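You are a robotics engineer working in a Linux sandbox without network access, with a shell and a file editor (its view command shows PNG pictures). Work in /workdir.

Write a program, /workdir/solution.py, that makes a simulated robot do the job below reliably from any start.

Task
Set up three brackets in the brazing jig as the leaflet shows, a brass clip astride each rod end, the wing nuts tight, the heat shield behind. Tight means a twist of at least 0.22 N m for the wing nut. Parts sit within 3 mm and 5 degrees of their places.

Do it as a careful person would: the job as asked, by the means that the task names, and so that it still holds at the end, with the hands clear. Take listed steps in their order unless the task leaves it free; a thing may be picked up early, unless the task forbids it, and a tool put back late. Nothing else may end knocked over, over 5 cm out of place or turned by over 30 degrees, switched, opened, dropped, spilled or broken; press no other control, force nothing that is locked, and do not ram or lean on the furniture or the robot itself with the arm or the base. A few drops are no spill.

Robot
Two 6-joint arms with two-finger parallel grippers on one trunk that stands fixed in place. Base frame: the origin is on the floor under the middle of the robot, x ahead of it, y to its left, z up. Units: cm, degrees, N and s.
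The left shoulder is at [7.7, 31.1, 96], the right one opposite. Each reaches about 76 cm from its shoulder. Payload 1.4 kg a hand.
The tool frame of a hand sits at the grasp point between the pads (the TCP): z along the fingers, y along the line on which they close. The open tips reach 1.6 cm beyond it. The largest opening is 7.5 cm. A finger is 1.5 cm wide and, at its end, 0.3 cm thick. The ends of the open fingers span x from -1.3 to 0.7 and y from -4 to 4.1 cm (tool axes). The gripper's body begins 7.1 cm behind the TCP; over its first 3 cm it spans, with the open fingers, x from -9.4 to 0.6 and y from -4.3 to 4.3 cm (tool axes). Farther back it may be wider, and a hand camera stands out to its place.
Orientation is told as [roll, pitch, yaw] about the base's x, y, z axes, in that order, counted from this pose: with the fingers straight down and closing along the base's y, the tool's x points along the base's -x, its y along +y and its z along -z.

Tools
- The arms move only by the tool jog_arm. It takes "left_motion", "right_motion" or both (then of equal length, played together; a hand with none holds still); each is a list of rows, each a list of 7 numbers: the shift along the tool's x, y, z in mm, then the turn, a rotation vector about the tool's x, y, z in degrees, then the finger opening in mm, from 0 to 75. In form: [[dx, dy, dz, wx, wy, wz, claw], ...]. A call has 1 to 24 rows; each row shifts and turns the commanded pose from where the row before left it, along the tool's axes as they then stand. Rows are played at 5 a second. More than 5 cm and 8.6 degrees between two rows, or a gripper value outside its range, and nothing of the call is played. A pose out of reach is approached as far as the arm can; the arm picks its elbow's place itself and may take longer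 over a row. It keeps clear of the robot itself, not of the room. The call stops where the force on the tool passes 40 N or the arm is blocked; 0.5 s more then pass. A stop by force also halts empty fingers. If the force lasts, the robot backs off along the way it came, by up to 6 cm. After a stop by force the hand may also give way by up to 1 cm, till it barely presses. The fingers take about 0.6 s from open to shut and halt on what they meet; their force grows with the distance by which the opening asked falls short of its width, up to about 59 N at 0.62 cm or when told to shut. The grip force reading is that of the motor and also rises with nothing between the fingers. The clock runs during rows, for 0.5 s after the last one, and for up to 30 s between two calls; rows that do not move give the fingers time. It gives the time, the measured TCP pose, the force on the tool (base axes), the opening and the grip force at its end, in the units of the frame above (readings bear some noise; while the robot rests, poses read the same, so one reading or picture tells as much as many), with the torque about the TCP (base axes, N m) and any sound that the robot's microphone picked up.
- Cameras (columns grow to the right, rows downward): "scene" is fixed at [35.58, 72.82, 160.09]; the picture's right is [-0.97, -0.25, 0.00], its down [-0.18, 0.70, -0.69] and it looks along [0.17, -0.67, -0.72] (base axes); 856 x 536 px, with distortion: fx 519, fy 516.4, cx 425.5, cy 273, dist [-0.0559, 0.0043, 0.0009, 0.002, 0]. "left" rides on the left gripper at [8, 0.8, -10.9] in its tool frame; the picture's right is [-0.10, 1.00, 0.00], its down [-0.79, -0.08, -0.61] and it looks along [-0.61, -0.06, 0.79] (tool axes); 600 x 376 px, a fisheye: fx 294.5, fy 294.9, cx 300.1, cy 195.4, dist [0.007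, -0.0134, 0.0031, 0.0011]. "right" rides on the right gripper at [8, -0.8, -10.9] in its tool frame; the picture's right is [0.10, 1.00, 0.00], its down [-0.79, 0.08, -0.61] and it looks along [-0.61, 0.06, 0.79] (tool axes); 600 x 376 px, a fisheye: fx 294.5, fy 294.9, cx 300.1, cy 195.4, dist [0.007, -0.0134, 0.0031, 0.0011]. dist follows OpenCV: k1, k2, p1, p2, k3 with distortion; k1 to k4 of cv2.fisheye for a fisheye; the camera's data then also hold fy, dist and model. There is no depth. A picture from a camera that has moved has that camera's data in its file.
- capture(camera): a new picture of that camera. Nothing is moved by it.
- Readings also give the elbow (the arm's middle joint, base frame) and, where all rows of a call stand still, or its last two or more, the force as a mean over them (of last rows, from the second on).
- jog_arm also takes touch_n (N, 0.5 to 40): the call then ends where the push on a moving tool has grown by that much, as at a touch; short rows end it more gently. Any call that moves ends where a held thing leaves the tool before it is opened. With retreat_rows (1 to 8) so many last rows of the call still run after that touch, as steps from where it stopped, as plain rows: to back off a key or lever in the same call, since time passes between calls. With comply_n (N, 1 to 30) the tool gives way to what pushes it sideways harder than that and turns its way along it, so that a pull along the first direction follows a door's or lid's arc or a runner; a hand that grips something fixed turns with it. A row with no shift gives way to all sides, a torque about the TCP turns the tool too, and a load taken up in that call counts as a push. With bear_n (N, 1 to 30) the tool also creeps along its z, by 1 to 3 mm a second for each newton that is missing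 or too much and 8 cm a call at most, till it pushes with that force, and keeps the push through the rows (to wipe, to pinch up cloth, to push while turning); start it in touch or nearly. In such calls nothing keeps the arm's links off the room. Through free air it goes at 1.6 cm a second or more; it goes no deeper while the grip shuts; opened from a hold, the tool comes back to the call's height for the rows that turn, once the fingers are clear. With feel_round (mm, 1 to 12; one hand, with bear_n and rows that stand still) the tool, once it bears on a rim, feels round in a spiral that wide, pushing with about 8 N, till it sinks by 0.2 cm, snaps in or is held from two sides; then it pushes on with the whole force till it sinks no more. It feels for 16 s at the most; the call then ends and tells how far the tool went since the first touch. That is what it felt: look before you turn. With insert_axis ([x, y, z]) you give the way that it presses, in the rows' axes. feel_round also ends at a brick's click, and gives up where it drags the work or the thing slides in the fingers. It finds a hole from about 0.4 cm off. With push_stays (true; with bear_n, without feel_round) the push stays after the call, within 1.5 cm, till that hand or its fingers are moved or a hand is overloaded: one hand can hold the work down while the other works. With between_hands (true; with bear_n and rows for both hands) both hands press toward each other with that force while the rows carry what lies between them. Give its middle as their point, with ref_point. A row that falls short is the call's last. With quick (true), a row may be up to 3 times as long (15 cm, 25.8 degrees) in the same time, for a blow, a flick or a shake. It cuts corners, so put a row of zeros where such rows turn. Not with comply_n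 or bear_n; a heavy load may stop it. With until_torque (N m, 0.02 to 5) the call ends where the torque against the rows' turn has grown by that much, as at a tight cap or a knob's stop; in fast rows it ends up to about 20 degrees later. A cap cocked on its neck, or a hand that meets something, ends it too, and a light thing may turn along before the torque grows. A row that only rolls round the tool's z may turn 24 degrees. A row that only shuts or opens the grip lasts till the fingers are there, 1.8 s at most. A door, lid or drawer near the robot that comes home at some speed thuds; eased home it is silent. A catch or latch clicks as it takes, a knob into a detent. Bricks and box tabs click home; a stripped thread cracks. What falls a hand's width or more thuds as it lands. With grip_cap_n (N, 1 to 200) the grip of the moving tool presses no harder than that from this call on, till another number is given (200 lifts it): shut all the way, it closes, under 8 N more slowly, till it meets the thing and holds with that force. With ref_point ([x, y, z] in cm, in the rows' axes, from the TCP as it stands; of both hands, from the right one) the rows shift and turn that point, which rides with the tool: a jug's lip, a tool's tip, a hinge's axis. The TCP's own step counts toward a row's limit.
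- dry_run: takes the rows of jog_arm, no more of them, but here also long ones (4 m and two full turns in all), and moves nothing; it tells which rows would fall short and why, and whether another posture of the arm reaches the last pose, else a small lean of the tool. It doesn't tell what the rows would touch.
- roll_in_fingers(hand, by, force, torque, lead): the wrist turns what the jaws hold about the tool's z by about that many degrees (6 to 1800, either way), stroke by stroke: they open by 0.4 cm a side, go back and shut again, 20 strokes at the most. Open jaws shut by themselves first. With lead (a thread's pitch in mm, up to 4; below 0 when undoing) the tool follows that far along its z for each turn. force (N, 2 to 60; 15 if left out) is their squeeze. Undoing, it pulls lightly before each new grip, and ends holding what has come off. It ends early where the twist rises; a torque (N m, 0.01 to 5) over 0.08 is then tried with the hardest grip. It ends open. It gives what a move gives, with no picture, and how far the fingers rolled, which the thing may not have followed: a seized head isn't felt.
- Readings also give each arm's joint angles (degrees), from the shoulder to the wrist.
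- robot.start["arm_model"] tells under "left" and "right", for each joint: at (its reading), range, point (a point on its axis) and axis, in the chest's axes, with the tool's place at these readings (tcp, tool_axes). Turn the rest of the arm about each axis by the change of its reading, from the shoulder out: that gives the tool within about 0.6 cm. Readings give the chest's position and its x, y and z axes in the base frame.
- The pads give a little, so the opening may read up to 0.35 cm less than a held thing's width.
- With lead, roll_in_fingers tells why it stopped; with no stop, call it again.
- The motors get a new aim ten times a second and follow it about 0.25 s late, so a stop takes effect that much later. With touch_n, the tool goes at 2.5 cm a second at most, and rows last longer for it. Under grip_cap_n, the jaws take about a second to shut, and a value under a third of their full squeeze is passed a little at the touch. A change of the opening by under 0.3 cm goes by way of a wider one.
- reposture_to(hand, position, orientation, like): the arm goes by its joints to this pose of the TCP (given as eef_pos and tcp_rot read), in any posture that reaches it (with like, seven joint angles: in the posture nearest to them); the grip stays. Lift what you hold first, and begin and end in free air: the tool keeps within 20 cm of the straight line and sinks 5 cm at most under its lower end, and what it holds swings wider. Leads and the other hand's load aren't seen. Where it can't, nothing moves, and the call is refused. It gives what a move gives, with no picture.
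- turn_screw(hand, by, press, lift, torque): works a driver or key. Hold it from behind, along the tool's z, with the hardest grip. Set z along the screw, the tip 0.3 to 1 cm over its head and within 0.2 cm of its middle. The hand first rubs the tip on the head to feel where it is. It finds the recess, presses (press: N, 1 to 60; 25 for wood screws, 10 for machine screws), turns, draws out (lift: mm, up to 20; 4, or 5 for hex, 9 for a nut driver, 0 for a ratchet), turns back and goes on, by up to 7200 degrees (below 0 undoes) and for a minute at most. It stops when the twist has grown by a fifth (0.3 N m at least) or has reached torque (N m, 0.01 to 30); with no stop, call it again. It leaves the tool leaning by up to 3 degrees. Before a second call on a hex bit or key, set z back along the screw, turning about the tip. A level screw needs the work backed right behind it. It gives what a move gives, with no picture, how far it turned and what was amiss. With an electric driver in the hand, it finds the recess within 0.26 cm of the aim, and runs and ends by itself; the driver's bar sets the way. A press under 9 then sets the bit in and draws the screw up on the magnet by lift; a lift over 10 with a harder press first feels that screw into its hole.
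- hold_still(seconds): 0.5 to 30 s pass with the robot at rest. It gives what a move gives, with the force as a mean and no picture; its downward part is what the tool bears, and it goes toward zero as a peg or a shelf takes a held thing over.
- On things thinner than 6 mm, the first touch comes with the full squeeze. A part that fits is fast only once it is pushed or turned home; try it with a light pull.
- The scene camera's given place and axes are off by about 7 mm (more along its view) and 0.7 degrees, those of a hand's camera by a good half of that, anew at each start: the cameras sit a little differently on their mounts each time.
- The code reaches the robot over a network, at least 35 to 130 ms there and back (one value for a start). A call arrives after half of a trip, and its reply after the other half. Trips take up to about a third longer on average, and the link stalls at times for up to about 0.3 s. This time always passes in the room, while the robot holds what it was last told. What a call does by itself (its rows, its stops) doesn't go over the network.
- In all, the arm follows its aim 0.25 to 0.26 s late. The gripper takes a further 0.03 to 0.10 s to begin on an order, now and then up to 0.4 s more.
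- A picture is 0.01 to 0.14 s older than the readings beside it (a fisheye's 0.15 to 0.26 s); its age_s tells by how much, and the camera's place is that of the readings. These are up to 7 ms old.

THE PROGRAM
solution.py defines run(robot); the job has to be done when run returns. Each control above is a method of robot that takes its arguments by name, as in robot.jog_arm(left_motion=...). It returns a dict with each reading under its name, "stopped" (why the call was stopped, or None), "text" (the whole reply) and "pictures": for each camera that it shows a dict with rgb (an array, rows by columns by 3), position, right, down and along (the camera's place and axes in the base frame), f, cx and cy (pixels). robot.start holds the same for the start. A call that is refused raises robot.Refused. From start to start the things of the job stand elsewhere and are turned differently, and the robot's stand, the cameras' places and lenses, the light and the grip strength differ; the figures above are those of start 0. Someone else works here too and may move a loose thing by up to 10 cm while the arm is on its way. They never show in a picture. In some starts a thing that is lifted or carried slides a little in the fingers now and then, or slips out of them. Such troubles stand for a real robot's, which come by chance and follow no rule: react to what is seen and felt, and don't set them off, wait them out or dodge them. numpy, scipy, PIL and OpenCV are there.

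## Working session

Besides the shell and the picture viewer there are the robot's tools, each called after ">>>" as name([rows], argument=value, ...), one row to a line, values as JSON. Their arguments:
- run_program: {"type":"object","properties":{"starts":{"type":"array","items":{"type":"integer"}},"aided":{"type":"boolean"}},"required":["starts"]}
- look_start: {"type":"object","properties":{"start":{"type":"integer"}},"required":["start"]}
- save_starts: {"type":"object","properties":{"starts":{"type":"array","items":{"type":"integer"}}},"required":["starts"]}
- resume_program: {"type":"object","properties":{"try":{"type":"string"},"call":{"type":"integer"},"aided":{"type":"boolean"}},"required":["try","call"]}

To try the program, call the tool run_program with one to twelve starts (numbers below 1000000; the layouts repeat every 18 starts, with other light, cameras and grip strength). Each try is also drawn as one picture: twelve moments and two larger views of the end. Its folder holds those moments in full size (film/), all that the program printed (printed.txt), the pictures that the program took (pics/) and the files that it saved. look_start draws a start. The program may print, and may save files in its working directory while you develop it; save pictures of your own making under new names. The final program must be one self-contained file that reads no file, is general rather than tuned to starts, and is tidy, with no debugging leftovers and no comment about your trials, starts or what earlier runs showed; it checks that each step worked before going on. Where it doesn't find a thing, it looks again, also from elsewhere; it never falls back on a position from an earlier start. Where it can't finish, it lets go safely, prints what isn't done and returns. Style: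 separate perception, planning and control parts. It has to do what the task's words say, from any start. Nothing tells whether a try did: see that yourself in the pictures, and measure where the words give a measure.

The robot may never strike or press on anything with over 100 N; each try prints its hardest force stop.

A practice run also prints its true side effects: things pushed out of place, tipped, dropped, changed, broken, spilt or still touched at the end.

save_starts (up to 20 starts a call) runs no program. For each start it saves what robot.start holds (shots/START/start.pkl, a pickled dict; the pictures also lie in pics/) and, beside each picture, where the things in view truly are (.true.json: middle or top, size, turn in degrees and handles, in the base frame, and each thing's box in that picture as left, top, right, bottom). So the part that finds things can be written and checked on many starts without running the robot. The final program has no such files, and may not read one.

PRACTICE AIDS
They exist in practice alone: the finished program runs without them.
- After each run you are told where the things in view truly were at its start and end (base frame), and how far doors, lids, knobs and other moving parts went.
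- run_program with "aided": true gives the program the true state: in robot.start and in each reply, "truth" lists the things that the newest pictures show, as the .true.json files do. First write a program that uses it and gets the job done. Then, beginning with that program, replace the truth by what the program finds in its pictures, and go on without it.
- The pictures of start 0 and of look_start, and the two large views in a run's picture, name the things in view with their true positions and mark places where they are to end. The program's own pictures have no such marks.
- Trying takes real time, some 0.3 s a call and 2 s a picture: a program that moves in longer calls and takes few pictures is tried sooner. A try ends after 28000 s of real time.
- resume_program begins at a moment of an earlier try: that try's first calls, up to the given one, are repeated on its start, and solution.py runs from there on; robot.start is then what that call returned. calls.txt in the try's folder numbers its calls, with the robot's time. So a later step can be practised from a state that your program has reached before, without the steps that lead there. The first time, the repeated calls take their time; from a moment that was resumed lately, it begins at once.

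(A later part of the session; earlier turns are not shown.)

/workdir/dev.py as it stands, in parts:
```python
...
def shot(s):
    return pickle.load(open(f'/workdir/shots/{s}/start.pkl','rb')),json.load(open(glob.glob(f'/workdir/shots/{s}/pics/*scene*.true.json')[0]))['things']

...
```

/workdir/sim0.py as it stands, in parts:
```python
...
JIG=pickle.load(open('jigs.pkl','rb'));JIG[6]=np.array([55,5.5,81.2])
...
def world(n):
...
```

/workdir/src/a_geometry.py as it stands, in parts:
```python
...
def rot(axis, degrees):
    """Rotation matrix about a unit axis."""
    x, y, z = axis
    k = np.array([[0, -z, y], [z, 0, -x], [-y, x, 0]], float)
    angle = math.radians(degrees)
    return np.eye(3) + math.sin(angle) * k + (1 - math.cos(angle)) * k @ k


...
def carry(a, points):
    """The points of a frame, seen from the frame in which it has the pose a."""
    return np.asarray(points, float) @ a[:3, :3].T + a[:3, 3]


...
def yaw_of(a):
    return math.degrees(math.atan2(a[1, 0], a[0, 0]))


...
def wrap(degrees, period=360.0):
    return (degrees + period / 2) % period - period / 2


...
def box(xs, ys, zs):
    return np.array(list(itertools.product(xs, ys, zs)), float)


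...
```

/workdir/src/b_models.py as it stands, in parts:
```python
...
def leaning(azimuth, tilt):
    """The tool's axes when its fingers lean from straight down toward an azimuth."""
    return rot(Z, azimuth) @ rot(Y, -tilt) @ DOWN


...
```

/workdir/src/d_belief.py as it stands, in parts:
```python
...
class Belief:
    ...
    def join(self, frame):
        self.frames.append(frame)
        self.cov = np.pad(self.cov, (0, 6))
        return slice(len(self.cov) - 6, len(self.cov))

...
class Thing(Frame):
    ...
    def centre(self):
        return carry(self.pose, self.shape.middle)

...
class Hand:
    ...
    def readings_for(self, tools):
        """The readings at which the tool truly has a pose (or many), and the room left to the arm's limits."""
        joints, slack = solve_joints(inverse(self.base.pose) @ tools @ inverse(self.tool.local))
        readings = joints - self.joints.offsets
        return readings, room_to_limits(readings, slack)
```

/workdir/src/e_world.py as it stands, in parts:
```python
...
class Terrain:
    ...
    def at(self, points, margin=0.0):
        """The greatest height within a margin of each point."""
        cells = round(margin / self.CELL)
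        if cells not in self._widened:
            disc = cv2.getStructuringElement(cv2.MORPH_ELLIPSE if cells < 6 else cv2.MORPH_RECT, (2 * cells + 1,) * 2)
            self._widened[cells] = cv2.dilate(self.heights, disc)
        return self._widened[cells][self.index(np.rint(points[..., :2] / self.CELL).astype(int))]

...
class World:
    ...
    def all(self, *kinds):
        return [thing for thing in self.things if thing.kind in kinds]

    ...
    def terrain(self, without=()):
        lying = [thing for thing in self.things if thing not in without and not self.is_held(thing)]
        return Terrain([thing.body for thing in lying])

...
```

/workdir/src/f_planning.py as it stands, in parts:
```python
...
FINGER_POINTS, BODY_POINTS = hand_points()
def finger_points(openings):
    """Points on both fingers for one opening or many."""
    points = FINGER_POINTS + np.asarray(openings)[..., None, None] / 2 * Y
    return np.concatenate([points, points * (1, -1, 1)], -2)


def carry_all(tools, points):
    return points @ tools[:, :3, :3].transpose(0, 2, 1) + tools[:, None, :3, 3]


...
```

```bash
cd /workdir; cat src/h_job.py; echo ------; cat x3.py; echo ------; cat devlog.py; echo -----; cat build.sh ed.py notes.py pv.py
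```

```text
# =============================================================================
# Control: finding, taking and placing parts
# =============================================================================

class Trouble(Exception):
    """A step did not work, and the arm is free to try again."""


class Scout:
    """Takes the hand cameras to where they see what is needed."""

    BOARDS = {"left": "sheet board", "right": "rod board"}
    STOCK = {"left": ("sheet", "clip"), "right": ("rod", "strap", "nut")}

    def __init__(self, world, arms):
        self.world, self.arms = world, arms

    def use(self, side):
        """One arm, with the other one parked."""
        for other, arm in self.arms.items():
            if other != side:
                arm.park()
        return self.arms[side]

    def look(self, arm):
        """A view from where an arm is, with the arm's errors corrected by it."""
        view = arm.view()
        self.world.follow_fingers(view)
        self.world.follow_fixtures(view)
        return view

    def look_at(self, side, spot, near, turn=0.0, level=84.0):
        arm = self.use(side)
        tool = viewpoint(arm.hand, self.world.terrain(), np.array(spot, float), near, turn, level)
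        if tool is None:
            return None
        arm.travel(tool, 7.5)
        view = self.look(arm)
        self.world.follow_parts(view)
        return view

    def find_fixture(self, side, kind, spot, height, ys, yaws):
        for turn, ahead, near in ((0, 0, 34), (20, 8, 38), (-20, -6, 30), (0, 4, 42)):
            view = self.look_at(side, spot + ahead * X, near, turn, 93.0)
            if view and self.world.find_fixture(view, kind, height, (36, 72), ys, yaws):
                return
        raise Trouble(f"the {kind} was not found")

    def survey(self):
        """Find the jig, the boards and what lies on them; this also calibrates both arms."""
        world = self.world
        for arm in self.arms.values():
            arm.park()
        self.find_fixture("left", "jig", np.array([50.0, 0.0, JIG_TOP]), JIG_TOP, (-18, 18), [0])
        for side, sign in (("left", 1), ("right", -1)):
            self.look_at(side, world.jig.centre, 26, 0, 91.0)
            beside = world.jig.pose[:3, 3] + (-5, 34 * sign, BOARD - JIG_TOP)
            self.find_fixture(side, self.BOARDS[side], beside, BOARD, (beside[1] - 12, beside[1] + 12), [-4, 0, 4])
            board = world.all(self.BOARDS[side])[0]
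            for ahead in (8, -1, -10):
                view = self.look_at(side, carry(board.pose, ahead * X), 20)
                for kind in self.STOCK[side] if view else ():
                    if self.missing(kind):
                        world.discover(view, kind, carry(board.pose, ahead * X), (9, 12), [UPRIGHT])

    def missing(self, kind):
        return KINDS[kind][0] > sum(thing.seat is not None or np.mean(thing.merits) > 0.58 for thing in self.world.all(kind))

    def search(self, kind, spots):
        """Look at spots of the table in turn till a part of a kind shows. Gives what was found."""
        for spot, turn in spots:
            side = "left" if spot[1] > self.world.jig.centre[1] else "right"
            view = self.look_at(side, (*spot[:2], BOARD), 22, turn, 86.0)
            for attitudes in ([UPRIGHT], KINDS[kind][2]) if view else ():
                found = self.world.discover(view, kind, spot, (24, 24) if kind == "strap" else (12, 12), attitudes)
                if found:
                    return found
        return []


class Handler:
    """Takes a part and puts it down."""

    HOVER = 2.5
    SQUEEZE = 0.4
    # How far above its seat a part first meets the jig.
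    ENTRY = {"sheet": 1.0, "rod": 1.1, "clip": 0.6, "strap": 2.15, "nut": 1.15}

    def __init__(self, world, scout):
        self.world, self.scout = world, scout

    def pick(self, thing, leg):
        world, arm = self.world, self.scout.use(leg.side)
        planned, grasp = thing.pose, inverse(thing.pose) @ leg.tool
        arm.travel(shifted(leg.tool, self.HOVER * Z), leg.opening)
        if not world.reconsider(self.scout.look(arm), thing):
            raise Trouble(f"a {thing.kind} is not where it was seen")
        if distance(thing.pose @ grasp, planned @ grasp) > 0.8 or angle_between(thing.pose, planned) > 8:
            raise Trouble(f"a {thing.kind} lies otherwise than it seemed")
        arm.reach(shifted(thing.pose @ grasp, 1.1 * Z))
        world.follow(self.scout.look(arm), thing)
        arm.sink(lambda: carry(thing.pose @ grasp, PAD[0]) - carry(arm.tool, PAD[0]), 0.15, 0.15, 0.4)
        arm.set_claw(leg.grasp.width - self.SQUEEZE)
        note("grip", thing.kind, leg.grasp.width, arm.hand.opening, arm.reply[arm.side + "_grip_force"], pose_step(inverse(thing.pose @ grasp) @ arm.tool))
        if arm.hand.opening < leg.grasp.width - self.SQUEEZE + 0.08:
            arm.set_claw(leg.opening)
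            arm.rise(self.HOVER)
            raise Trouble(f"the fingers missed a {thing.kind}")
        world.take_hold(arm.hand, thing, leg.grasp.tool if arm.hand.opening < leg.grasp.width + 0.05 else None)
        arm.rise(self.HOVER)
        self.check_hold(arm, thing)
        return arm

    def check_hold(self, arm, thing):
        """Look where a held part is now."""
        view = self.scout.look(arm)
        thing.loosen(spread_of((0.03, 0.01, 0.03), (0.1, 0.7, 0.1)), arm.tool)
        fit = self.world.follow(view, thing)
        note("held", thing.kind, fit and fit.merit, pose_step(thing.local))
        return fit

    def insert(self, arm, thing, local, entry):
        """Bring a held part down to a pose of the jig's frame. Tells whether it got there."""
        jig = self.world.jig

        def tool_for(height):
            return shifted(jig.pose @ local, height * Z) @ inverse(thing.local)

        def miss():
            return (jig.pose @ local - thing.pose)[:3, 3]

        arm.travel(tool_for(entry + 2.2))
        for _ in range(4):
            self.check_hold(arm, thing)
            arm.reach(tool_for(entry + 0.7))
            self.check_hold(arm, thing)
            note("miss", -miss())
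            arm.sink(miss, entry, 0.1)
            self.check_hold(arm, thing)
            note("down", pose_step(inverse(jig.pose @ local) @ thing.pose))
            if -miss()[2] < 0.25:
                return True
            arm.reach(tool_for(entry + 2.0))
        return False

    def place(self, arm, thing, goal):
        """Put a held part down at a pose."""
        world, jig = self.world, self.world.jig
        local = inverse(jig.pose) @ goal
        seated = any(distance(local, seat) < 0.1 for seat in seats(thing.kind))
        entry = self.ENTRY[thing.kind] if seated else 0.1
        if not self.insert(arm, thing, local, entry):
            raise SystemError
        world.let_go(thing, jig)
        arm.set_claw(opening_for(arm.hand.opening + 0.1))
        arm.rise(self.HOVER)
        fit = world.follow(self.scout.look(arm), thing)
        note("left", fit and fit.merit, pose_step(inverse(jig.pose @ local) @ thing.pose))


class Job:
    """The steps of the leaflet."""

    def __init__(self, robot):
        self.world = World(robot.start)
        self.arms = {side: Arm(robot, self.world, side) for side in SHOULDERS}
        self.scout = Scout(self.world, self.arms)
        self.handler = Handler(self.world, self.scout)

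    def loose(self, kind):
        return [thing for thing in self.world.all(kind) if thing.seat is None]

    def sits(self, thing, seat):
        return any(alike(thing.kind, thing.pose, where, 0.22, 4.0) for where in like_poses(thing.kind, seat))

    def table_spots(self, kind):
        jig = self.world.jig.pose[:3, 3]
        spots = [(-12, -46), (-16, -8), (2, -48), (17, -22), (-24, -30), (0, -34)]
        return [(jig + (x, y, 0), 0) for x, y in spots]

    def fill(self, kind, index):
        """Bring a part to one seat."""
        world, thing = self.world, None
        save(self)
        for _ in range(5):
            seat = world.jig.pose @ seats(kind)[index]
            if thing not in world.things:
                if thing is not None:
                    self.scout.search(kind, [(thing.centre, 0), (thing.centre, 30)])
                if not self.loose(kind):
                    self.scout.search(kind, self.table_spots(kind))
                if not self.loose(kind):
                    raise Trouble(f"no {kind} was found")
            for thing in [thing] if thing in world.things else sorted(self.loose(kind), key=lambda thing: thing.centre[0]):
                leg = Carrier(world, thing).best(seat)
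                if leg is not None:
                    break
            else:
                raise Trouble(f"no {kind} is in reach")
            try:
                note("leg", kind, index, leg.side, leg.cost, thing.centre, 180 - tilt_of(leg.tool), leg.grasp.width)
                arm = self.handler.pick(thing, leg)
                onward = Carrier(world, thing).best(world.jig.pose @ seats(kind)[index]) or leg
                self.handler.place(arm, thing, onward.goal)
                if self.sits(thing, world.jig.pose @ seats(kind)[index]):
                    thing.seat = index
                    return
            except Trouble as trouble:
                note("trouble", str(trouble))
        raise Trouble(f"a {kind} would not sit")
------
def main(robot):
    J=Job(robot);J.scout.survey()
    for t in J.world.things: note('found',t.kind,t.centre,yaw_of(t.pose),np.array(t.merits))
    for kind in ('sheet','rod','clip','strap'):
        for i in range(KINDS[kind][0]):
            try: J.fill(kind,i)
            except Trouble as e: print(kind,i,e);break
    for a in J.arms.values(): a.park()
------


import pickle, time, traceback
np.set_printoptions(precision=2, suppress=True, linewidth=200)
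class Logged:
    def __init__(s, robot):
        s._r, s.start, s.Refused = robot, robot.start, robot.Refused
        s.log = [('start', {}, s.thin(robot.start))]
    def thin(s, r):
        r = dict(r)
        if r.get('pictures'): r['pictures'] = {k: {a: b for a, b in v.items() if a != 'rgb'} for k, v in r['pictures'].items()}
        return r
    def __getattr__(s, n):
        def f(**k):
            if len(s.log) > globals().get('MAXCALLS', 1e9): raise SystemError('enough')
            r = getattr(s._r, n)(**k); s.log.append((n, k, s.thin(r))); return r
        return f
NOTES, STATES, BASE = [], {}, [0]
def note(*a):
    NOTES.append((len(ROBOT.log) - 1, a))
def _ids(robot):
    ids = {id(v): ('shape', k) for k, v in SHAPES.items()}; ids[id(robot)] = ('robot', 0)
    ids.update({id(v): ('class', k) for k, v in globals().items() if isinstance(v, type) and k[0].isupper() and k != 'Rotation'})
    return ids
def dumps(J):
    import io, copyreg
    f = io.BytesIO(); ids = _ids(J.arms['left'].robot)
    class P(pickle.Pickler):
        def persistent_id(s, o): return ids.get(id(o))
    for a in J.arms.values(): a.reply = a.reply and {k: v for k, v in a.reply.items() if k != 'pictures'}
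    P(f).dump(J); return f.getvalue()
def save(J):
    if 'ROBOT' in globals(): STATES[BASE[0] + len(ROBOT.log) - 1] = dumps(J); note('saved', BASE[0] + len(ROBOT.log) - 1)
def restore(robot, run, call):
    import io, glob
    class U(pickle.Unpickler):
        def persistent_load(s, p): return SHAPES[p[1]] if p[0] == 'shape' else robot if p[0] == 'robot' else globals()[p[1]]
    BASE[0] = call
    return U(io.BytesIO(pickle.load(open(glob.glob('/workdir/runs/' + run + '/states.pkl')[0], 'rb'))[call])).load()
def truth(name, near):
    T = [t for l in ROBOT.log[-1:] for t in l[2].get('truth', []) if name in t['name']]
    T = min(T, key=lambda t: np.linalg.norm(np.array(t['centre']) - near), default=None)
    return T and np.array([*T['centre'], T['yaw'], T['tilt']], float)
def run(robot):
    global ROBOT
    ROBOT = Logged(robot); t = time.time(); c = time.process_time()
    try: main(ROBOT)
    except SystemError: pass
    except Exception: traceback.print_exc(limit=-4)
    pickle.dump((ROBOT.log, NOTES), open('log.pkl', 'wb')); pickle.dump(STATES, open('states.pkl', 'wb'))
    print('real %.0f cpu %.0f calls %d' % (time.time() - t, time.process_time() - c, len(ROBOT.log)))
-----
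#!/bin/bash
# build.sh x1.py : dev build;  build.sh : final build
cd /workdir
if [ -n "$1" ]; then cat src/[a-z]_*.py > solution.py; echo >> solution.py; echo "def run_job(robot): return _job(robot)
_job = globals().get('run')" >> solution.py; cat "$@" devlog.py >> solution.py; else cat src/[a-z]_*.py > solution.py; fi
python3 -m py_compile solution.py && wc -l solution.py
def sub(f,a,b,c=1):
    f='/workdir/'+f if '/' in f or f.endswith('.py') else __import__('glob').glob('/workdir/src/'+f+'_*.py')[0]
    s=open(f).read(); assert a in s,(f,a); open(f,'w').write(s.replace(a,b,c))
def cut(f,a,b,new):
    "replace from the start of a up to (not including) b; b=None: to the end"
    f='/workdir/'+f if '/' in f or f.endswith('.py') else __import__('glob').glob('/workdir/src/'+f+'_*.py')[0]
    s=open(f).read(); i=s.index(a); j=len(s) if b is None else s.index(b,i+1); open(f,'w').write(s[:i]+new+s[j:])
from dev import *
import re
d,L,N=runlog(sys.argv[1]);pat=sys.argv[2] if len(sys.argv)>2 else '.';lo,hi=(map(int,sys.argv[3:5])) if len(sys.argv)>4 else (0,1e9)
def f(x):
    if isinstance(x,np.ndarray): return '['+' '.join('%.2f'%v for v in x.ravel())+']'
    return '%.2f'%x if isinstance(x,(float,np.floating)) else str(x)
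rows=[(i,' '.join(map(f,a))) for i,a in N]+[(i,'STOP '+str(l[2]['stopped'])) for i,l in enumerate(L) if l[2].get('stopped')]
for i,s in sorted(rows,key=lambda r:r[0]):
    if re.search(pat,s) and lo<=i<=hi: print(i,re.sub(r'(?<![0-9])0\.','.',s).replace('-.00','0').replace(' .00',' 0'),end=' | ')
print()
"pv.py RUN calls [span]: crops round the fingertips of hand pictures"
from dev import *
d,L,N=runlog(sys.argv[1]);r=int(sys.argv[3]) if len(sys.argv)>3 else 90
caps=[i for i,l in enumerate(L) if l[0]=='capture'];calls=[int(x) for x in sys.argv[2].split(',')] if sys.argv[2][0]!='-' else caps[int(sys.argv[2]):]
ims=[];fs=sorted(glob.glob(d+'/pics/*.png'),key=lambda x:int(x.split('/')[-1].split('_')[0]));fs=fs[len(fs)-len(caps):]
for c in calls:
    i=max(k for k in caps if k<=c);im=cv2.imread(fs[caps.index(i)]);cx,cy=300,170
    im=np.rot90(im[max(cy-int(r*.75),0):cy+int(r*.75),cx-r:cx+r],2);im=cv2.resize(im,(400,300),interpolation=cv2.INTER_CUBIC)
    im=np.clip(im*(200/max(np.percentile(im,95),40)),0,255).astype(np.uint8);cv2.putText(im,str(i),(5,20),0,.7,(0,255,255),2);ims.append(im)
mont(ims,'v/a.png',2 if len(ims) in(2,4) else 3)
```

```bash
cd /workdir; cat x6_strokes.py; echo ------; cat x7.py; echo -----; cat t15.py; echo ----; cat sim0.py; echo ----; cat dev.py; cat looks.py rp.py
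```

```text
def nutfit(J,view,nut):
    W=J.world;best=None
    for yaw in range(0,180,15):
        where=nut.pose@flat_pose(0,0,0,yaw)
        fit=W.fit(view,where,[(nut.shape,where)],spread_of((.08,.08,.3),(2,2,8)),[nut],2)
        if fit and (best is None or fit.merit>best[0].merit): best=(fit,where)
    fit,where=best;nut.local=inverse(nut.parent.pose)@where@fit.motion
    l=inverse(W.jig.pose@seats('nut')[0])@nut.pose
    print(len(ROBOT.log)-1,'nut %.2f'%fit.merit,l[:3,3],'yaw %.0f tilt %.1f'%(yaw_of(l)%180,tilt_of(l)))
def grip_at(axis,azimuth,tilt):
    axes=leaning(azimuth,tilt);t=math.tan(math.radians(tilt))
    return pose(axis+.45*Z-min(.25*(1/t-t),.6)*rot(Z,azimuth)@X-axes@PAD[0],axes)
def sweep(W,nut,axis):
    T=W.terrain([nut]);best=(0,)
    az=np.arange(-150,151,5)
    for (side,hand),tilt in itertools.product(W.hands.items(),range(15,55,5)):
        tools=np.array([grip_at(axis,a,tilt) for a in az]);ok=np.isfinite(tool_costs(hand,T,tools,np.full(len(az),1.7),np.full(len(az),5.5)))&(hand.readings_for(tools)[1]>5)
        for good,run in itertools.groupby(zip(ok,az),lambda p:p[0]):
            run=[a for _,a in run]
            if good and min(run[-1]-run[0],150)-tilt/2>best[0]: best=(min(run[-1]-run[0],150)-tilt/2,side,tilt,run[-1],max(run[0],run[-1]-150))
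    return best[1:]
def main(robot):
    J=restore(robot,'018_start8',342);W=J.world;H=J.handler;seat=lambda:W.jig.pose@seats('nut')[0]
    nut=min(W.all('nut'),key=lambda t:distance(t.pose,seat()))
    side,tilt,a0,a1=sweep(W,nut,seat()[:3,3]);arm=J.scout.use(side);hand=arm.hand
    axis=lambda:np.r_[seat()[:2,3],max(nut.pose[2,3],seat()[2,3])]
    arm.travel(shifted(grip_at(axis(),a0,tilt),2.5*Z),5.8);nutfit(J,J.scout.look(arm),nut)
    arm.reach(grip_at(axis(),a0,tilt));Q=lambda x:hand.readings_for(grip_at(axis(),x,tilt))[0]
    az=lambda:yaw_of(arm.tool@pose(turn=DOWN))
    def way(a,b,step):
        q=[Q(x) for x in np.linspace(a,b,1+math.ceil(abs(a-b)/step))]
        return [n+np.clip(n-m,-1,1)*arm.LAG for m,n in zip(q,q[1:])]
    def torque():
        d=(Q(az()-1)-Q(az()+1))/2;return np.radians(arm.STIFFNESS*(arm.aim-arm.readings))@d-np.radians(arm.STIFFNESS*arm.LAG)@abs(d)
    def say(t0):
        r=arm.reply;print('%.1fs w%.2f az%.0f T%.2f m%.2f'%(r['clock']-t0,hand.opening,az(),torque(),r[side+'_moment'][2]),r['stopped'] or '',r.get('sound') or '')
    def back(): arm.play([arm.aim]+way(az(),a0,20),5.8,quick=True)
    while nut.pose[2,3]-seat()[2,3]>.16:
        for n in range(2):
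            t=arm.reply['clock'];arm.play([arm.aim]+way(az(),a1,14),0,quick=True,until_torque=.6);say(t);back()
        nutfit(J,J.scout.look(arm),nut);save(J)
    for k in range(5):
        t=arm.reply['clock'];arm.set_claw(0);done=not arm.play(way(az(),a1,5),until_torque=.2);say(t);print('turn' in arm.reply['text'] and arm.reply['text'][:300])
        if done: break
        back();nutfit(J,J.scout.look(arm),nut);save(J)
    a=az();save(J)
    for k in range(14):
        t=arm.reply['clock'];arm.play(way(a,a-4,4));a-=4;say(t)
        if torque()>2.5 or a<a1: break
    arm.play([arm.readings]);back();nutfit(J,J.scout.look(arm),nut);arm.rise(3)
------
def edge_grasp(g,alpha,flip,lean,m=.3):
    R=rot(Y,-lean)@rot(X,alpha)@leaning(90*flip,0);c=rot(Y,-lean)@X;f=rot(Y,-lean)@-Z
    t=math.radians(lean);w=1.2/math.cos(t)+m*math.tan(t)
    pad=PAD@R.T;low=pad[(pad@f).argmax()]
    return pose(np.array([.6,g,7.6])+m*f-w/2*c-low+Y*low[1]-Y*1.6*R[1,2],R),w
def main(robot):
    J=Job(robot);W=J.world;S=J.scout
    for arm in J.arms.values(): arm.park()
    S.find_fixture("left","jig",np.array([50.0,0.0,JIG_TOP]),JIG_TOP,(-18,18),[0]);S.look_at('left',W.jig.centre,26,0,91.)
    b=W.jig.pose[:3,3]+(-5,34,BOARD-JIG_TOP);S.find_fixture('left','sheet board',b,BOARD,(b[1]-12,b[1]+12),[-4,0,4])
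    B=W.all('sheet board')[0];sh=W.all('shield')[0]
    for a in (8,-1):
        v=S.look_at('left',carry(B.pose,a*X),20);W.discover(v,'sheet',carry(B.pose,a*X),(9,12),[UPRIGHT])
    arm=J.arms['left'];save(J);print(sh.centre,arm.hand.base.pose[:3,3])
    for lean,flip in itertools.product(range(30,60,2),(1,-1)):
        G,w=edge_grasp(0,0,flip,lean)
        if min(arm.hand.readings_for(shifted(sh.pose@G,h*Z))[1] for h in (0,3))>1: break
    print(lean,flip,w)
    arm.travel(shifted(sh.pose@G,2.5*Z),w+2);f=W.follow(S.look(arm),sh);print(f and f.merit)
    arm.reach(shifted(sh.pose@G,1.1*Z));W.follow(S.look(arm),sh)
    arm.sink(lambda:carry(sh.pose@G,PAD[0])-carry(arm.tool,PAD[0]),.15,.15,.4);save(J)
    say=lambda s:print(s,arm.hand.opening,arm.reply['left_grip_force'],pose_step(inverse(sh.pose@G)@arm.tool),arm.reply['stopped'] or '',arm.reply.get('sound') or '')
    say('at');arm.set_claw(.9);say('shut');S.look(arm);say('wait')
    for k in range(4): arm.creep(1.0*Z);say('up')
    S.look(arm);say('wait');arm.take(robot.hold_still(seconds=10));S.look(arm);say('wait')
-----
from sim0 import *
def tools_for(where,g,alpha,flip,lean,depth=1.5):
    # shield frame: x normal, y width, z up.  fingers: in-plane tilt alpha, then lean forward
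    R=rot(Y,-lean)@rot(X,alpha)@leaning(90*flip,0)
    return pose(carry(where,(0,g,7.6))+R[:,2]*(depth-1.6),R)
for n in range(18):
    W=world(n);sh=W.all('shield')[0];h=W.hands['left'];dest=shifted(W.jig.pose@seats('shield')[0],2.0*Z);src=flat_pose(*sh.pose[:3,3],wrap(yaw_of(sh.pose),180))
    txt='%2d src %.0f,%.0f dst %.0f,%.0f'%(n,*src[:2,3],*dest[:2,3])
    for name,hand,gs,f in (('src',h,(0,5,9),lambda l:src),('rigid',h,(0,5,9),lambda l:turned(dest,rot(Y,-l),dest[:3,3])),('loose',h,(0,5,9),lambda l:dest),('R',W.hands['right'],(-9,),lambda l:dest)):
        txt+=' |'+name
        for g in gs:
            for lean in range(0,62,2):
                c=[(a,fl) for a in sorted(range(-60,61,15),key=abs) for fl in(1,-1)]
                ok=hand.readings_for(np.array([tools_for(f(lean),g,a,fl,lean) for a,fl in c]))[1]>3
                if ok.any(): txt+=' %d(%d%s)'%(lean,c[ok.argmax()][0],'+-'[c[ok.argmax()][1]<0]);break
            else: txt+=' X'
    print(txt)
----
from dev import *
globals().update(load('a-f'))
JIG=pickle.load(open('jigs.pkl','rb'));JIG[6]=np.array([55,5.5,81.2])
K={'sheet offcut':'sheet','brass clip':'clip','heat shield':'shield','bent rod':'rod','clamp strap':'strap'}
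def world(n):
    st,tr=shot(n);W=World(st);S=spread_of(.01,.01)
    W.add('jig',pose(JIG[n]),S)
    sh=[x for x in tr if x['name']=='heat shield'][0];B=flat_pose(*sh['centre'][:2],BOARD,sh['yaw']+90)@pose((-13,0,0));W.add('sheet board',B,S)
    rods=[x for x in tr if x['name']=='bent rod'];R=flat_pose(*rods[1]['centre'][:2],BOARD,rods[1]['yaw']+92)@pose((-7.4,0,0));W.add('rod board',R,S)
    for t in tr:
        k=K.get(t['name'])
        if k in(None,'clip'): continue
        p=flat_pose(*t['centre'][:2],t['foot_top_z'][0],t['yaw']+90)
        if k=='strap' and t['tilt']:
            if t['tilt']==90: p=p@pose((-.69,0,1),rot(Y,90))
            else: p=W.terrain().rest(SHAPES[k],shifted(p,Z))
        W.add(k,p,S)
        if k=='sheet': W.add('pedestal',p,S)
    for x in(-11,-3.5,4):
        for y in(-4.2,-9): W.add('clip',B@flat_pose(x,y,0,x*.9+7),S)
    for y,a in((7.5,0),(0,20),(-7.5,40)): W.add('nut',R@flat_pose(-12.5,y,0,a+90),S)
    return W
if __name__=='__main__':
  for n in map(int,sys.argv[1:]):
    W=world(n);t0=time.time();out=[]
    for kind in('sheet','rod','clip','strap','nut'):
        txt=kind+':'
        for i,seat in enumerate(seats(kind)):
            seat=W.jig.pose@seat
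            free=[t for t in W.all(kind) if t.seat is None]
            if not free: break
            for th in sorted(free,key=lambda t:t.centre[0]):
              s=''
              for k in range(4):
                c=Carrier(W,th);leg=c.plan(seat,False)
                if leg is None or leg.cost>12: leg=c.plan(seat,True)
                if leg is None: s+='X';break
                g=inverse(th.pose)@leg.tool;skew=angle_between(g,leg.grasp.tool)
                s+='%s%.0f'%(leg.side[0],180-tilt_of(leg.tool))+('s%.0f'%skew if skew>1 else '')+('/%.0f'%leg.cost if k==0 else '')
                th.local=leg.goal
                if distance(leg.goal,seat)<.1: th.seat=i;break
              txt+=' '+s
              if th.seat is not None: break
        out.append(txt)
    print(n,JIG[n][:2],' | '.join(out),'%.0fs'%(time.time()-t0),flush=True)
----
import glob,pickle,sys,time,json
def load(pattern='a-z'):
    g={}
    for f in sorted(glob.glob('/workdir/src/[%s]_*.py'%pattern)): exec(compile(open(f).read(),f,'exec'),g)
    return g
import numpy as np,cv2
np.set_printoptions(precision=2,suppress=True,linewidth=200)
from mont import mont
def draw(pic,outlines,scale=3,crop=None,gain=1.15,measure=0):
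    im=np.clip(pic.rgb[...,::-1]*gain,0,255).astype(np.uint8)
    x0,y0,x1,y1=[int(v) for v in crop] if crop is not None else (0,0,im.shape[1],im.shape[0])
    im=cv2.warpAffine(im,np.float32([[scale,0,-x0*scale],[0,scale,-y0*scale]]),(int((x1-x0)*scale),int((y1-y0)*scale)),flags=cv2.INTER_CUBIC)
    for k,o in enumerate(outlines):
        if not len(o.points): continue
        s=o.support()
        for p,w in zip(o.pixels,s):
            q=(p-[x0,y0])*scale
            cv2.circle(im,(int(q[0]*16),int(q[1]*16)),16 if scale>=2 else 10,(0,255,0) if w>.4 else (255,0,255),-1,cv2.LINE_AA,4)
    return np.rot90(im,2).copy() if pic.fisheye else im
def shot(s):
    return pickle.load(open(f'/workdir/shots/{s}/start.pkl','rb')),json.load(open(glob.glob(f'/workdir/shots/{s}/pics/*scene*.true.json')[0]))['things']

def runlog(run):
    d=glob.glob('/workdir/runs/'+run+'*')[0];L,N=pickle.load(open(d+'/log.pkl','rb'));return d,L,N
def pic_of(d,L,i,cam):
    p=dict(L[i][2]['pictures'][cam]);n=sum(1 for l in L[:i] if cam in (l[2].get('pictures') or {}))
    f=sorted(glob.glob(d+'/pics/*_%s.png'%cam),key=lambda x:int(x.split('/')[-1].split('_')[0]))
    n+=len(f)-sum(1 for l in L if cam in (l[2].get('pictures') or {}))
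    p['rgb']=cv2.imread(f[n])[...,::-1].copy();return p
def start_of(d,L):
    st=dict(L[0][2]);st['pictures']={k:dict(v,rgb=np.zeros((376,600,3),np.uint8)) for k,v in (st.get('pictures') or {}).items()};return st
def scatter(x,y,c=None,title='',xl=None,yl=None,W=300,H=260):
    x,y=np.asarray(x,float),np.asarray(y,float);xl=xl or np.percentile(x,[.5,99.5]);yl=yl or np.percentile(y,[1,99])
    im=np.full((H,W,3),255,np.uint8);P=lambda a,b:(int(15+(a-xl[0])/(xl[1]-xl[0])*(W-30)),int(H-20-(b-yl[0])/(yl[1]-yl[0])*(H-45)))
    cv2.line(im,P(xl[0],0),P(xl[1],0),(190,)*3);cv2.line(im,P(0,yl[0]),P(0,yl[1]),(190,)*3)
    c=np.zeros(len(x)) if c is None else np.asarray(c,float);col=cv2.applyColorMap((np.clip(c,0,1)*255).astype(np.uint8)[None],cv2.COLORMAP_JET)[0]
    for a,b,k in zip(x,y,col): cv2.circle(im,P(a,b),2,k.tolist(),-1)
    cv2.putText(im,'%s y %.2f..%.2f'%(title,*yl),(3,14),0,.42,(0,0,0));cv2.putText(im,'x %.1f..%.1f'%tuple(xl),(3,H-4),0,.42,(0,0,0));return im
"""looks.py RUN: replay a run with its own code and store the belief before each look; looks(RUN) yields them under the new code"""
from dev import *
import rp,io,os
def make(run):
    R=rp.Replay(run,10**9);g={};src=open(R.d+'/solution.py').read();exec(src,g);g['note']=lambda *a:None;g['save']=lambda J:0;g['print']=lambda *a:0
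    g['ROBOT']=type('L',(),{'log':[0]});S={};out={};Ji=g['Job'].__init__;rs=g['restore'];ff=g['World'].follow_fingers
    def ji(s,*a): S['J']=s;Ji(s,*a)
    def re(*a): S['J']=rs(*a);return S['J']
    def f(s,v): out[R.i]=(v.hand.side,g['dumps'](S['J']));return ff(s,v)
    g['Job'].__init__=ji;g['restore']=re;g['World'].follow_fingers=f
    try: g['main'](R)
    except (rp.Done,SystemError): pass
    pickle.dump(out,open(R.d+'/looks.pkl','wb'))
G=load();G['note']=lambda *a:None
def looks(run,calls=None):
    d,L,N=runlog(run)
    if not os.path.exists(d+'/looks.pkl'): make(run)
    class U(pickle.Unpickler):
        def persistent_load(s,p): return G['SHAPES'][p[1]] if p[0]=='shape' else None if p[0]=='robot' else G.get(p[1],type('X',(),{}))
    for i,(side,b) in pickle.load(open(d+'/looks.pkl','rb')).items():
        if calls is None or i in calls:
            J=U(io.BytesIO(b)).load();yield i,J,G['View'](pic_of(d,L,i,side),J.world.hands[side])
def show(v,W,size=600,span=150):
    rp.__dict__.update({k:x for k,x in G.items() if k[0]!='_'});return rp.show(v,W,size=size,span=span)
if __name__=='__main__': make(sys.argv[1])
"""rp.py RUN calls(a,b,c) [scale] [crop kind]: replay the run's own solution.py on its log and draw the belief at those captures"""
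from dev import *
NOTED=[]
class Done(BaseException): pass
class Replay:
    class Refused(Exception): pass
    def __init__(s,run,upto):
        s.d,s.L,s.N=runlog(run);s.i=0;s.start=start_of(s.d,s.L);s.upto=upto;s.hook=None
    def __getattr__(s,n):
        def f(**k):
            if s.hook: s.hook(s.i)
            s.i+=1
            if s.i>s.upto or s.i>=len(s.L): raise Done
            name,k0,r=s.L[s.i]
            if name!=n: print('diverged at',s.i,name,n);raise Done
            if r.get('pictures'): r=dict(r,pictures={c:pic_of(s.d,s.L,s.i,c) for c in r['pictures']})
            return r
        return f
def show(v,W,kind=None,size=500,span=None):
    o=[Outline(v.picture,v.camera.pose,[t.body for t in W.things if t.kind!='pedestal']+v.hand_bodies()[:2],v.hand_bodies()[2:])]
    px=v.pixels(carry(v.hand.tool.pose,(0,0,1.6)))[0]+(0,-20);r=span or 130
    return draw(v.picture,o,size/2/r,(px[0]-r,px[1]-r*.75,px[0]+r,px[1]+r*.75),1.25)
def replay(run,calls,own=True,size=600,span=130,cb=None):
    R=Replay(run,max(calls));g={};src=open(R.d+'/solution.py').read()
    if not own: src=''.join(open(f).read() for f in sorted(glob.glob('/workdir/src/[a-z]_*.py')))+src[src.index('def run_job'):]
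    exec(compile(src,'sol','exec'),g);globals().update({k:v for k,v in g.items() if k[:2]!='__'});g['note']=lambda *a:NOTED.append((R.i,a))
    S={};V=g['View'].__init__;Wi=g['World'].__init__
    def vi(s,*a): V(s,*a);S['v']=s
    def wi(s,*a): Wi(s,*a);S['W']=s
    rs=g['restore']
    def re(*a):
        S['J']=rs(*a);S['W']=S['J'].world;return S['J']
    g['restore']=re;g['ROBOT']=type('L',(),{'log':[0]});g['save']=lambda J:0;g['print']=lambda *a:0
    g['View'].__init__=vi;g['World'].__init__=wi;ims=[]
    def hook(i):
        if i in calls:
            im=show(S['v'],S['W'],size=size,span=span);cv2.putText(im,str(i),(5,20),0,.7,(0,255,255),2);ims.append(im)
            if cb: cb(i,S['W'],S['v'],g)
    R.hook=hook
    try: g['main'](R)
    except (Done,SystemError): pass
    if R.i<=max(calls): hook(R.i)
    return ims,S,g
if __name__=='__main__':
    calls=[int(x) for x in sys.argv[2].split(',')]
    ims,S,g=replay(sys.argv[1],calls,own=len(sys.argv)<5,span=int(sys.argv[3]) if len(sys.argv)>3 else 130)
    if len(sys.argv)>4: print(' | '.join('%d '%i+' '.join('%.2f'%x if isinstance(x,float) else str(x) for x in a) for i,a in NOTED if a[0] in sys.argv[4]))
    mont(ims,'v/a.png',2 if len(ims) in(2,4) else 3)
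```

View /workdir/start0/pics/000_scene.png

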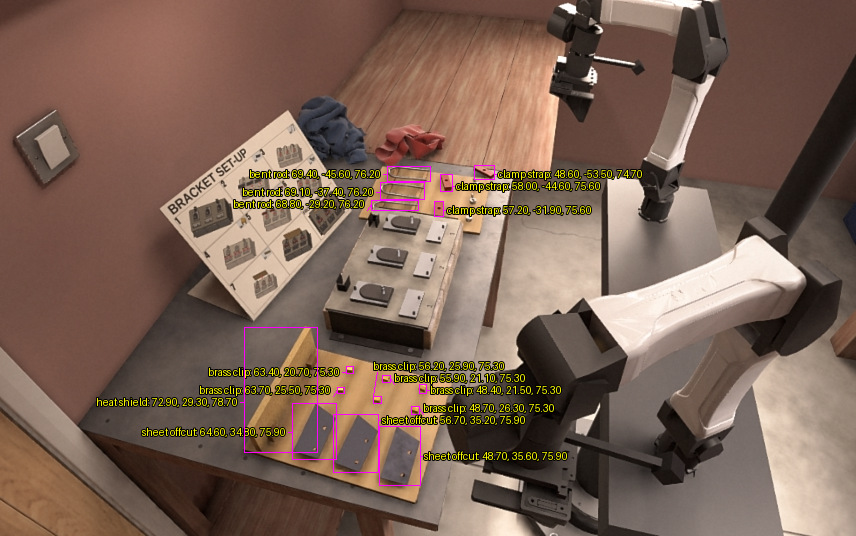

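```bash
cd /workdir; cat runs/025*/printed.txt; (python3 sim0.py 0 1 2 3 4 5 6 7 8 > v/s1.txt &  python3 sim0.py 9 10 11 12 13 14 15 16 17 > v/s2.txt; wait); cat v/s1.txt v/s2.txt; python3 - <<'E'
from sim0 import *
for n in range(18):
    st,tr=shot(n);j=JIG[n]
    print(n,' '.join('(%.0f,%.0f z%.1f y%.0f t%.0f)'%(t['centre'][0]-j[0],t['centre'][1]-j[1],t['centre'][2],(t['yaw']+90)%180,t['tilt']) for t in tr if t['name']=='clamp strap'))
E
```

```text
[75.05 27.66 78.71] [ 6.3  29.8  96.14]
42 1 1.8848804888170032
0.8594117433894488
at 3.91 0.0 [-0.03  0.28  0.13 -0.35 -0.02 -0.03]  
shut 1.67 49.4 [ 0.07  0.09 -0.09 -0.24  0.28 -0.17]  
wait 1.67 48.8 [-0.01  0.32 -0.21 -0.55 -0.08 -0.26]  
up 1.63 47.5 [ 0.01  0.17 -0.46 -0.8  -0.19 -0.27]  
up 1.53 41.3 [-0.15  0.17 -1.06 -2.49 -0.47 -0.5 ]  
up 1.5 39.8 [-0.12 -0.03 -1.55 -3.05 -0.45 -0.5 ]  
up 1.43 57.0 [-0.08 -0.41 -2.3  -3.6  -0.42 -0.51]  
wait 1.43 56.8 [ 0.37 -0.03 -1.65 -5.4   1.47 -0.29]  
wait 1.39 56.9 [-0.1   0.14 -1.4  -5.44  1.61  0.14]  
real 107 cpu 10 calls 39
0 [61.3  -3.15] sheet: l20/16r45 l45s20/11 l55s30/13 | rod: r55/10 r40/7 r40/7 | clip: l50/15r35 l55/11 l45/9 l35/9 l30/9 l30/9 | strap: r50/14l35 r40/6 r30/6 | nut: r55/8 r40/7 r30/7 19s
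1 [55.7   3.15] sheet: l40s20/9 l15/7 l10s10/8 | rod: r40/14l25 r40/7 r25/7 | clip: l45/9 l35/9 l25/9 l15/8 l15/8 l15/8 | strap: l25/6 r40/7 r25/6 | nut: r55/9 r35/7 r25/7 12s
2 [46.6 -4.2] sheet: l30/8 l20/6 l20/6 | rod: r25/7 r10/7 r10/7 | clip: l15/15r15 r15/13 l20/8 l15/8 l15/8 l15/8 | strap: r5/13r30 r25/6 r35/6 | nut: r25/7 r25/7 r25/7 17s
3 [50.1 -4.9] sheet: l40s10/8 l20/6 l20/6 | rod: r30/7 r15/7 r25/7 | clip: l55/13 l45/9 l25/9 l15/8 l15/8 l15/8 | strap: r36/6 r35/6 X | nut: r30/7 r25/7 r25/7 15s
4 [ 55.35 -10.5 ] sheet: l25/13r25 l40/8 l35s20/9 | rod: r30/7 r25/7 r25/7 | clip: r50/9 l15/15r35 l50/9 l40/9 l25/9 l20/8 | strap: r50/7 r25/6 X | nut: r35/7 r25/7 r25/7 18s
5 [58.85 -4.55] sheet: l50s10/13 l45s10/9 l55s30/12 | rod: r50/8 r35/7 r35/7 | clip: l35/15r40 l55/10 l45/9 l35/9 l30/9 l30/9 | strap: r50/7 r35/6 r35/13r25 | nut: r45/7 r35/7 r25/7 17s
6 [55.   5.5] sheet: l35s10/8 l10/7 l20s10/9 | rod: r40/14l25 r40/7 r25/7 | clip: l40/9 l30/9 l20/8 l15/8 l20/8 l20/8 | strap: l51/6 r45/6 r25/6 | nut: r55/8 r40/7 r25/7 14s
7 [56.4  -4.55] sheet: l50s10/10 l35/7 l45s30/12 | rod: r40/7 r25/7 r25/7 | clip: l30/15r35 l55/9 l40/9 l30/9 l25/9 l25/9 | strap: r50/7 r30/6 X | nut: r40/7 r30/7 r25/7 15s
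8 [50.1 -4.9] sheet: l40s10/8 l20/6 l20/6 | rod: r30/7 r15/7 r10/7 | clip: l20/15r20 r50/9 l25/9 l15/8 l15/8 l15/8 | strap: l35/7 r25/6 r25/6 | nut: r30/7 r25/7 r25/7 14s
9 [50.45 -6.65] sheet: l45s10/8 l25/6 l15/6 | rod: r30/7 r15/7 r25/7 | clip: r55/10 l50/9 l30/9 l20/8 l15/8 l15/8 | strap: r35/6 r25/6 X | nut: r30/7 r25/7 r25/7 16s
10 [59.9  -5.95] sheet: l35/14r50 l45s20/11 l55s30/15 | rod: r50/8 r40/7 r30/7 | clip: l40/15r40 l40/15r40 l50/9 l40/9 l35/9 l35/9 | strap: l35/6 r30/6 r25/6 | nut: r45/8 r35/7 r30/7 14s
11 [55.7  -0.35] sheet: l45s20/10 l25s10/8 l15s10/12 | rod: r55/8 r30/7 r30/7 | clip: l55/9 l45/9 l30/9 l20/8 l20/8 l20/8 | strap: r50/8 r50/7 r25/6 | nut: r45/8 r35/7 r25/7 11s
12 [56.4 -1.4] sheet: l45s20/10 l30s20/10 l45s38/17 | rod: r55/8 r30/7 r25/7 | clip: l55/10 l45/9 l35/9 l25/9 l25/9 l25/9 | strap: l53/7 r35/6 r25/6 | nut: r45/7 r35/7 r25/7 13s
13 [53.25  5.6 ] sheet: l25s10/9 l5/7 l20s10/10 | rod: r35/14l25 r35/7 r25/7 | clip: l35/9 l25/9 l15/8 l15/8 l20/8 l20/8 | strap: r40/13l30 r42/6 X | nut: r55/9 r35/7 r25/7 21s
14 [61.65 -7.  ] sheet: l20/16r45s10 l50s20/11 l55s30/13 | rod: r55/8 r35/7 r30/7 | clip: l15/15r50 l15/15r50 l55/9 l45/9 l35/9 l30/9 | strap: l40/6 r40/7 r30/6 | nut: r50/7 r40/7 r30/7 17s
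15 [ 60.6 -11.9] sheet: l45/13r45 l55s10/10 l50s20/10 | rod: r40/7 r40/7 r30/7 | clip: r55/12 r45/9 l15/15r40 l50/9 l40/9 l30/9 | strap: r45/7 r30/6 r25/6 | nut: r40/8 r30/7 r25/7 13s
16 [60.25 -4.55] sheet: l35/14r50 l45s10/9 l45s30/12 | rod: r55/8 r35/7 r40/7 | clip: l50/15r30 l55/12 l45/9 l40/9 l30/9 l30/9 | strap: l35/6 r40/6 X | nut: r50/8 r35/7 r30/7 16s
17 [56.75 10.15] sheet: l30s20/9 l5/9 l45s20/13 | rod: r30/14l35 r55/8 r30/7 | clip: l35/9 l25/9 l15/8 l15/8 l25/9 l25/9 | strap: l45/8 r51/8 r35/6 | nut: l45/8 l45/7 r35/7 16s
0 (-4,-29 z75.6 y10 t0) (-3,-41 z75.6 y22 t0) (-13,-50 z74.7 y59 t0)
1 (-16,-5 z74.7 y31 t0) (-14,-47 z74.7 y71 t0) (0,-49 z74.7 y6 t0)
2 (-20,-31 z75.1 y179 t29) (-16,-49 z74.7 y57 t0) (18,-28 z74.7 y36 t0)
3 (1,-52 z74.7 y71 t0) (18,-14 z74.7 y84 t0) (-6,-45 z75.3 y0 t7)
4 (15,-15 z74.7 y176 t0) (-5,-32 z75.6 y86 t0) (-5,-37 z75.6 y67 t0)
5 (-13,-51 z74.7 y20 t0) (0,-52 z74.7 y90 t0) (-5,-33 z75.6 y29 t0)
6 (-7,-26 z75.6 y9 t0) (-15,-22 z75.1 y8 t33) (-6,-50 z74.7 y17 t0)
7 (14,-17 z74.7 y82 t0) (-12,-51 z74.7 y136 t0) (-5,-39 z75.6 y143 t0)
8 (-5,-44 z75.6 y33 t0) (-13,-4 z74.7 y18 t0) (-7,-51 z74.7 y112 t0)
9 (-14,-48 z74.7 y65 t0) (-6,-29 z75.6 y2 t0) (17,-26 z75.0 y177 t90)
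10 (-17,-13 z74.7 y132 t0) (-12,-47 z75.2 y128 t10) (-3,-37 z75.6 y38 t0)
11 (-2,-29 z75.6 y149 t0) (-14,-49 z74.7 y112 t0) (-2,-50 z74.7 y68 t0)
12 (-16,-12 z74.7 y17 t0) (-6,-48 z74.7 y67 t0) (-17,-31 z75.1 y179 t30)
13 (18,-17 z74.7 y147 t0) (-2,-49 z75.2 y10 t8) (-16,-46 z74.7 y10 t0)
14 (-18,-7 z74.7 y132 t0) (-15,-15 z74.7 y15 t0) (-10,-27 z75.6 y111 t0)
15 (-12,-46 z74.7 y84 t0) (-7,-39 z75.6 y49 t0) (-15,-13 z74.7 y119 t0)
16 (-16,-4 z74.7 y13 t0) (18,-8 z74.7 y63 t0) (-14,-50 z74.7 y41 t0)
17 (-15,-19 z74.7 y82 t0) (-6,-22 z75.5 y65 t2) (-6,-47 z75.2 y154 t9)
```

```bash
cd /workdir; cat > t16.py <<'E'
from sim0 import *
BP=np.r_[BODY_POINTS,box((-7.5,-1.3),(-3.2,3.2),(-17,-20))]
for n in (3,4,7,9,13,16,2):
    W=world(n);th=max(W.all('strap'),key=lambda t:t.centre[0]);T=W.terrain([th]);h=W.hands['right']
    out=[]
    for name,pts in (('end',[(0,2.4,0),(0,-2.4,0)]),('mid',[(0,0,0)])):
        res=[]
        for p in pts:
            P=carry(th.pose,p);P[2]=74.4
            O=[(az,t,r) for az in range(-30,100,5) for t in range(20,80,5) for r in range(-90,91,10)]
            R=np.array([rot(rot(Z,az)@X,r) @leaning(az,t) if 0 else leaning(az,t)@rot(Z,r) for az,t,r in O])
            tools=np.tile(np.eye(4),(len(O),1,1));tools[:,:3,:3]=R;tools[:,:3,3]=P-R@np.array([0,0,1.6])+.5*Z
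            room=h.readings_for(tools)[1];b=carry_all(tools,BP);cl=(b[...,2]-T.at(b,.8)).min(1)
            f=carry_all(tools,finger_points(3.5));f=f[:,finger_points(3.5)[:,2]<0];cf=(f[...,2]-T.at(f,.3)).min(1)
            ok=(room>0)&(cl>.3)&(cf>0)
            ax=R[:,:,1];roll=np.degrees(np.arcsin(abs(ax[:,2])));sk=abs(wrap(np.degrees(np.arctan2(ax[:,1],ax[:,0]))-yaw_of(th.pose),180))
            for i in np.flatnonzero(ok): res.append((roll[i],sk[i],O[i],room[i]))
        if not res: out.append(name+' none');continue
        a=min(res,key=lambda r:r[0]+r[1]);b=min(res,key=lambda r:r[0]+90-r[1])
        out.append('%s n=%d across: roll %.0f skew %.0f %s room %.0f | along: roll %.0f skew %.0f %s'%(name,len(res),*a,b[0],90-b[1],b[2]))
    print(n,th.centre,'\n   '.join(['']+out))
E
python3 t16.py
```

```text
3 [ 67.9  -18.8   74.69] 
   end n=54 across: roll 7 skew 29 (30, 45, 10) room 11 | along: roll 24 skew 1 (50, 40, -40)
   mid n=9 across: roll 6 skew 33 (35, 35, 10) room 0 | along: roll 6 skew 57 (35, 35, 10)
4 [ 70.7  -25.9   74.69] 
   end n=5 across: roll 30 skew 14 (10, 30, 90) room 2 | along: roll 40 skew 56 (30, 40, 90)
   mid none
7 [ 70.5  -21.2   74.69] 
   end none
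   mid n=2 across: roll 45 skew 42 (40, 45, 90) room 1 | along: roll 45 skew 43 (35, 45, 90)
9 [ 67.4 -32.2  75. ] 
   end n=1609 across: roll 17 skew 1 (30, 20, -60) room 0 | along: roll 0 skew 2 (-5, 30, 0)
   mid n=925 across: roll 17 skew 1 (30, 20, -60) room 1 | along: roll 0 skew 2 (-5, 30, 0)
13 [ 71.3  -11.7   74.69] 
   end n=78 across: roll 7 skew 5 (45, 45, -10) room 4 | along: roll 37 skew 2 (30, 40, 70)
   mid n=9 across: roll 27 skew 24 (50, 45, -40) room 1 | along: roll 45 skew 22 (35, 45, 90)
16 [ 78.6  -12.9   74.69] 
   end none
   mid none
2 [ 64.5  -31.9   74.69] 
   end n=3191 across: roll 10 skew 1 (-25, 20, 30) room 10 | along: roll 0 skew 1 (35, 25, 0)
   mid n=1674 across: roll 10 skew 1 (-25, 20, 30) room 1 | along: roll 0 skew 1 (35, 25, 0)
```

>>> look_start(start=16)

```text
clock: 0.0
left_eef_pos: [26.6, 45.3, 100.85]
left_tcp_rot: [0.1, 0.7, 0.5]
left_wrist_force: [-0.7, 0.3, 0.5]
left_moment: [0.0, 0.03, 0.01]
left_gripper_width: 7.49
left_grip_force: 0.1
left_joint angles: [-31.3, 5.4, 0.0, 92.6, 82.6, 90.5, -30.7]
left_elbow: [9.79, 32.3, 122.3]
right_eef_pos: [25.51, -47.16, 100.75]
right_tcp_rot: [-0.5, 0.1, -0.4]
right_wrist_force: [1.6, -0.3, 0.3]
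right_moment: [-0.06, -0.01, -0.01]
right_gripper_width: 7.49
right_grip_force: 0.1
right_joint angles: [-35.5, 4.9, 0.0, 93.2, 81.7, 90.4, -35.1]
right_elbow: [9.51, -32.5, 122.32]
chest position: [-0.01, -0.01, 96.02]
chest axes: [[1.0, 0.0, 0.0], [0.0, 1.0, 0.0], [0.0, 0.0, 1.0]]
pictures: runs/026_start16/pics/000_scene.png, runs/026_start16/pics/000_right.png, runs/026_start16/pics/000_left.png
```

```bash
cd /workdir; python3 - <<'E'
import cv2
im=cv2.imread('runs/026_start16/pics/000_scene.png');cv2.imwrite('v/a.png',cv2.resize(im[60:400,120:620],None,fx=2.2,fy=2.2,interpolation=cv2.INTER_CUBIC))
E
```

```text
(no output)
```

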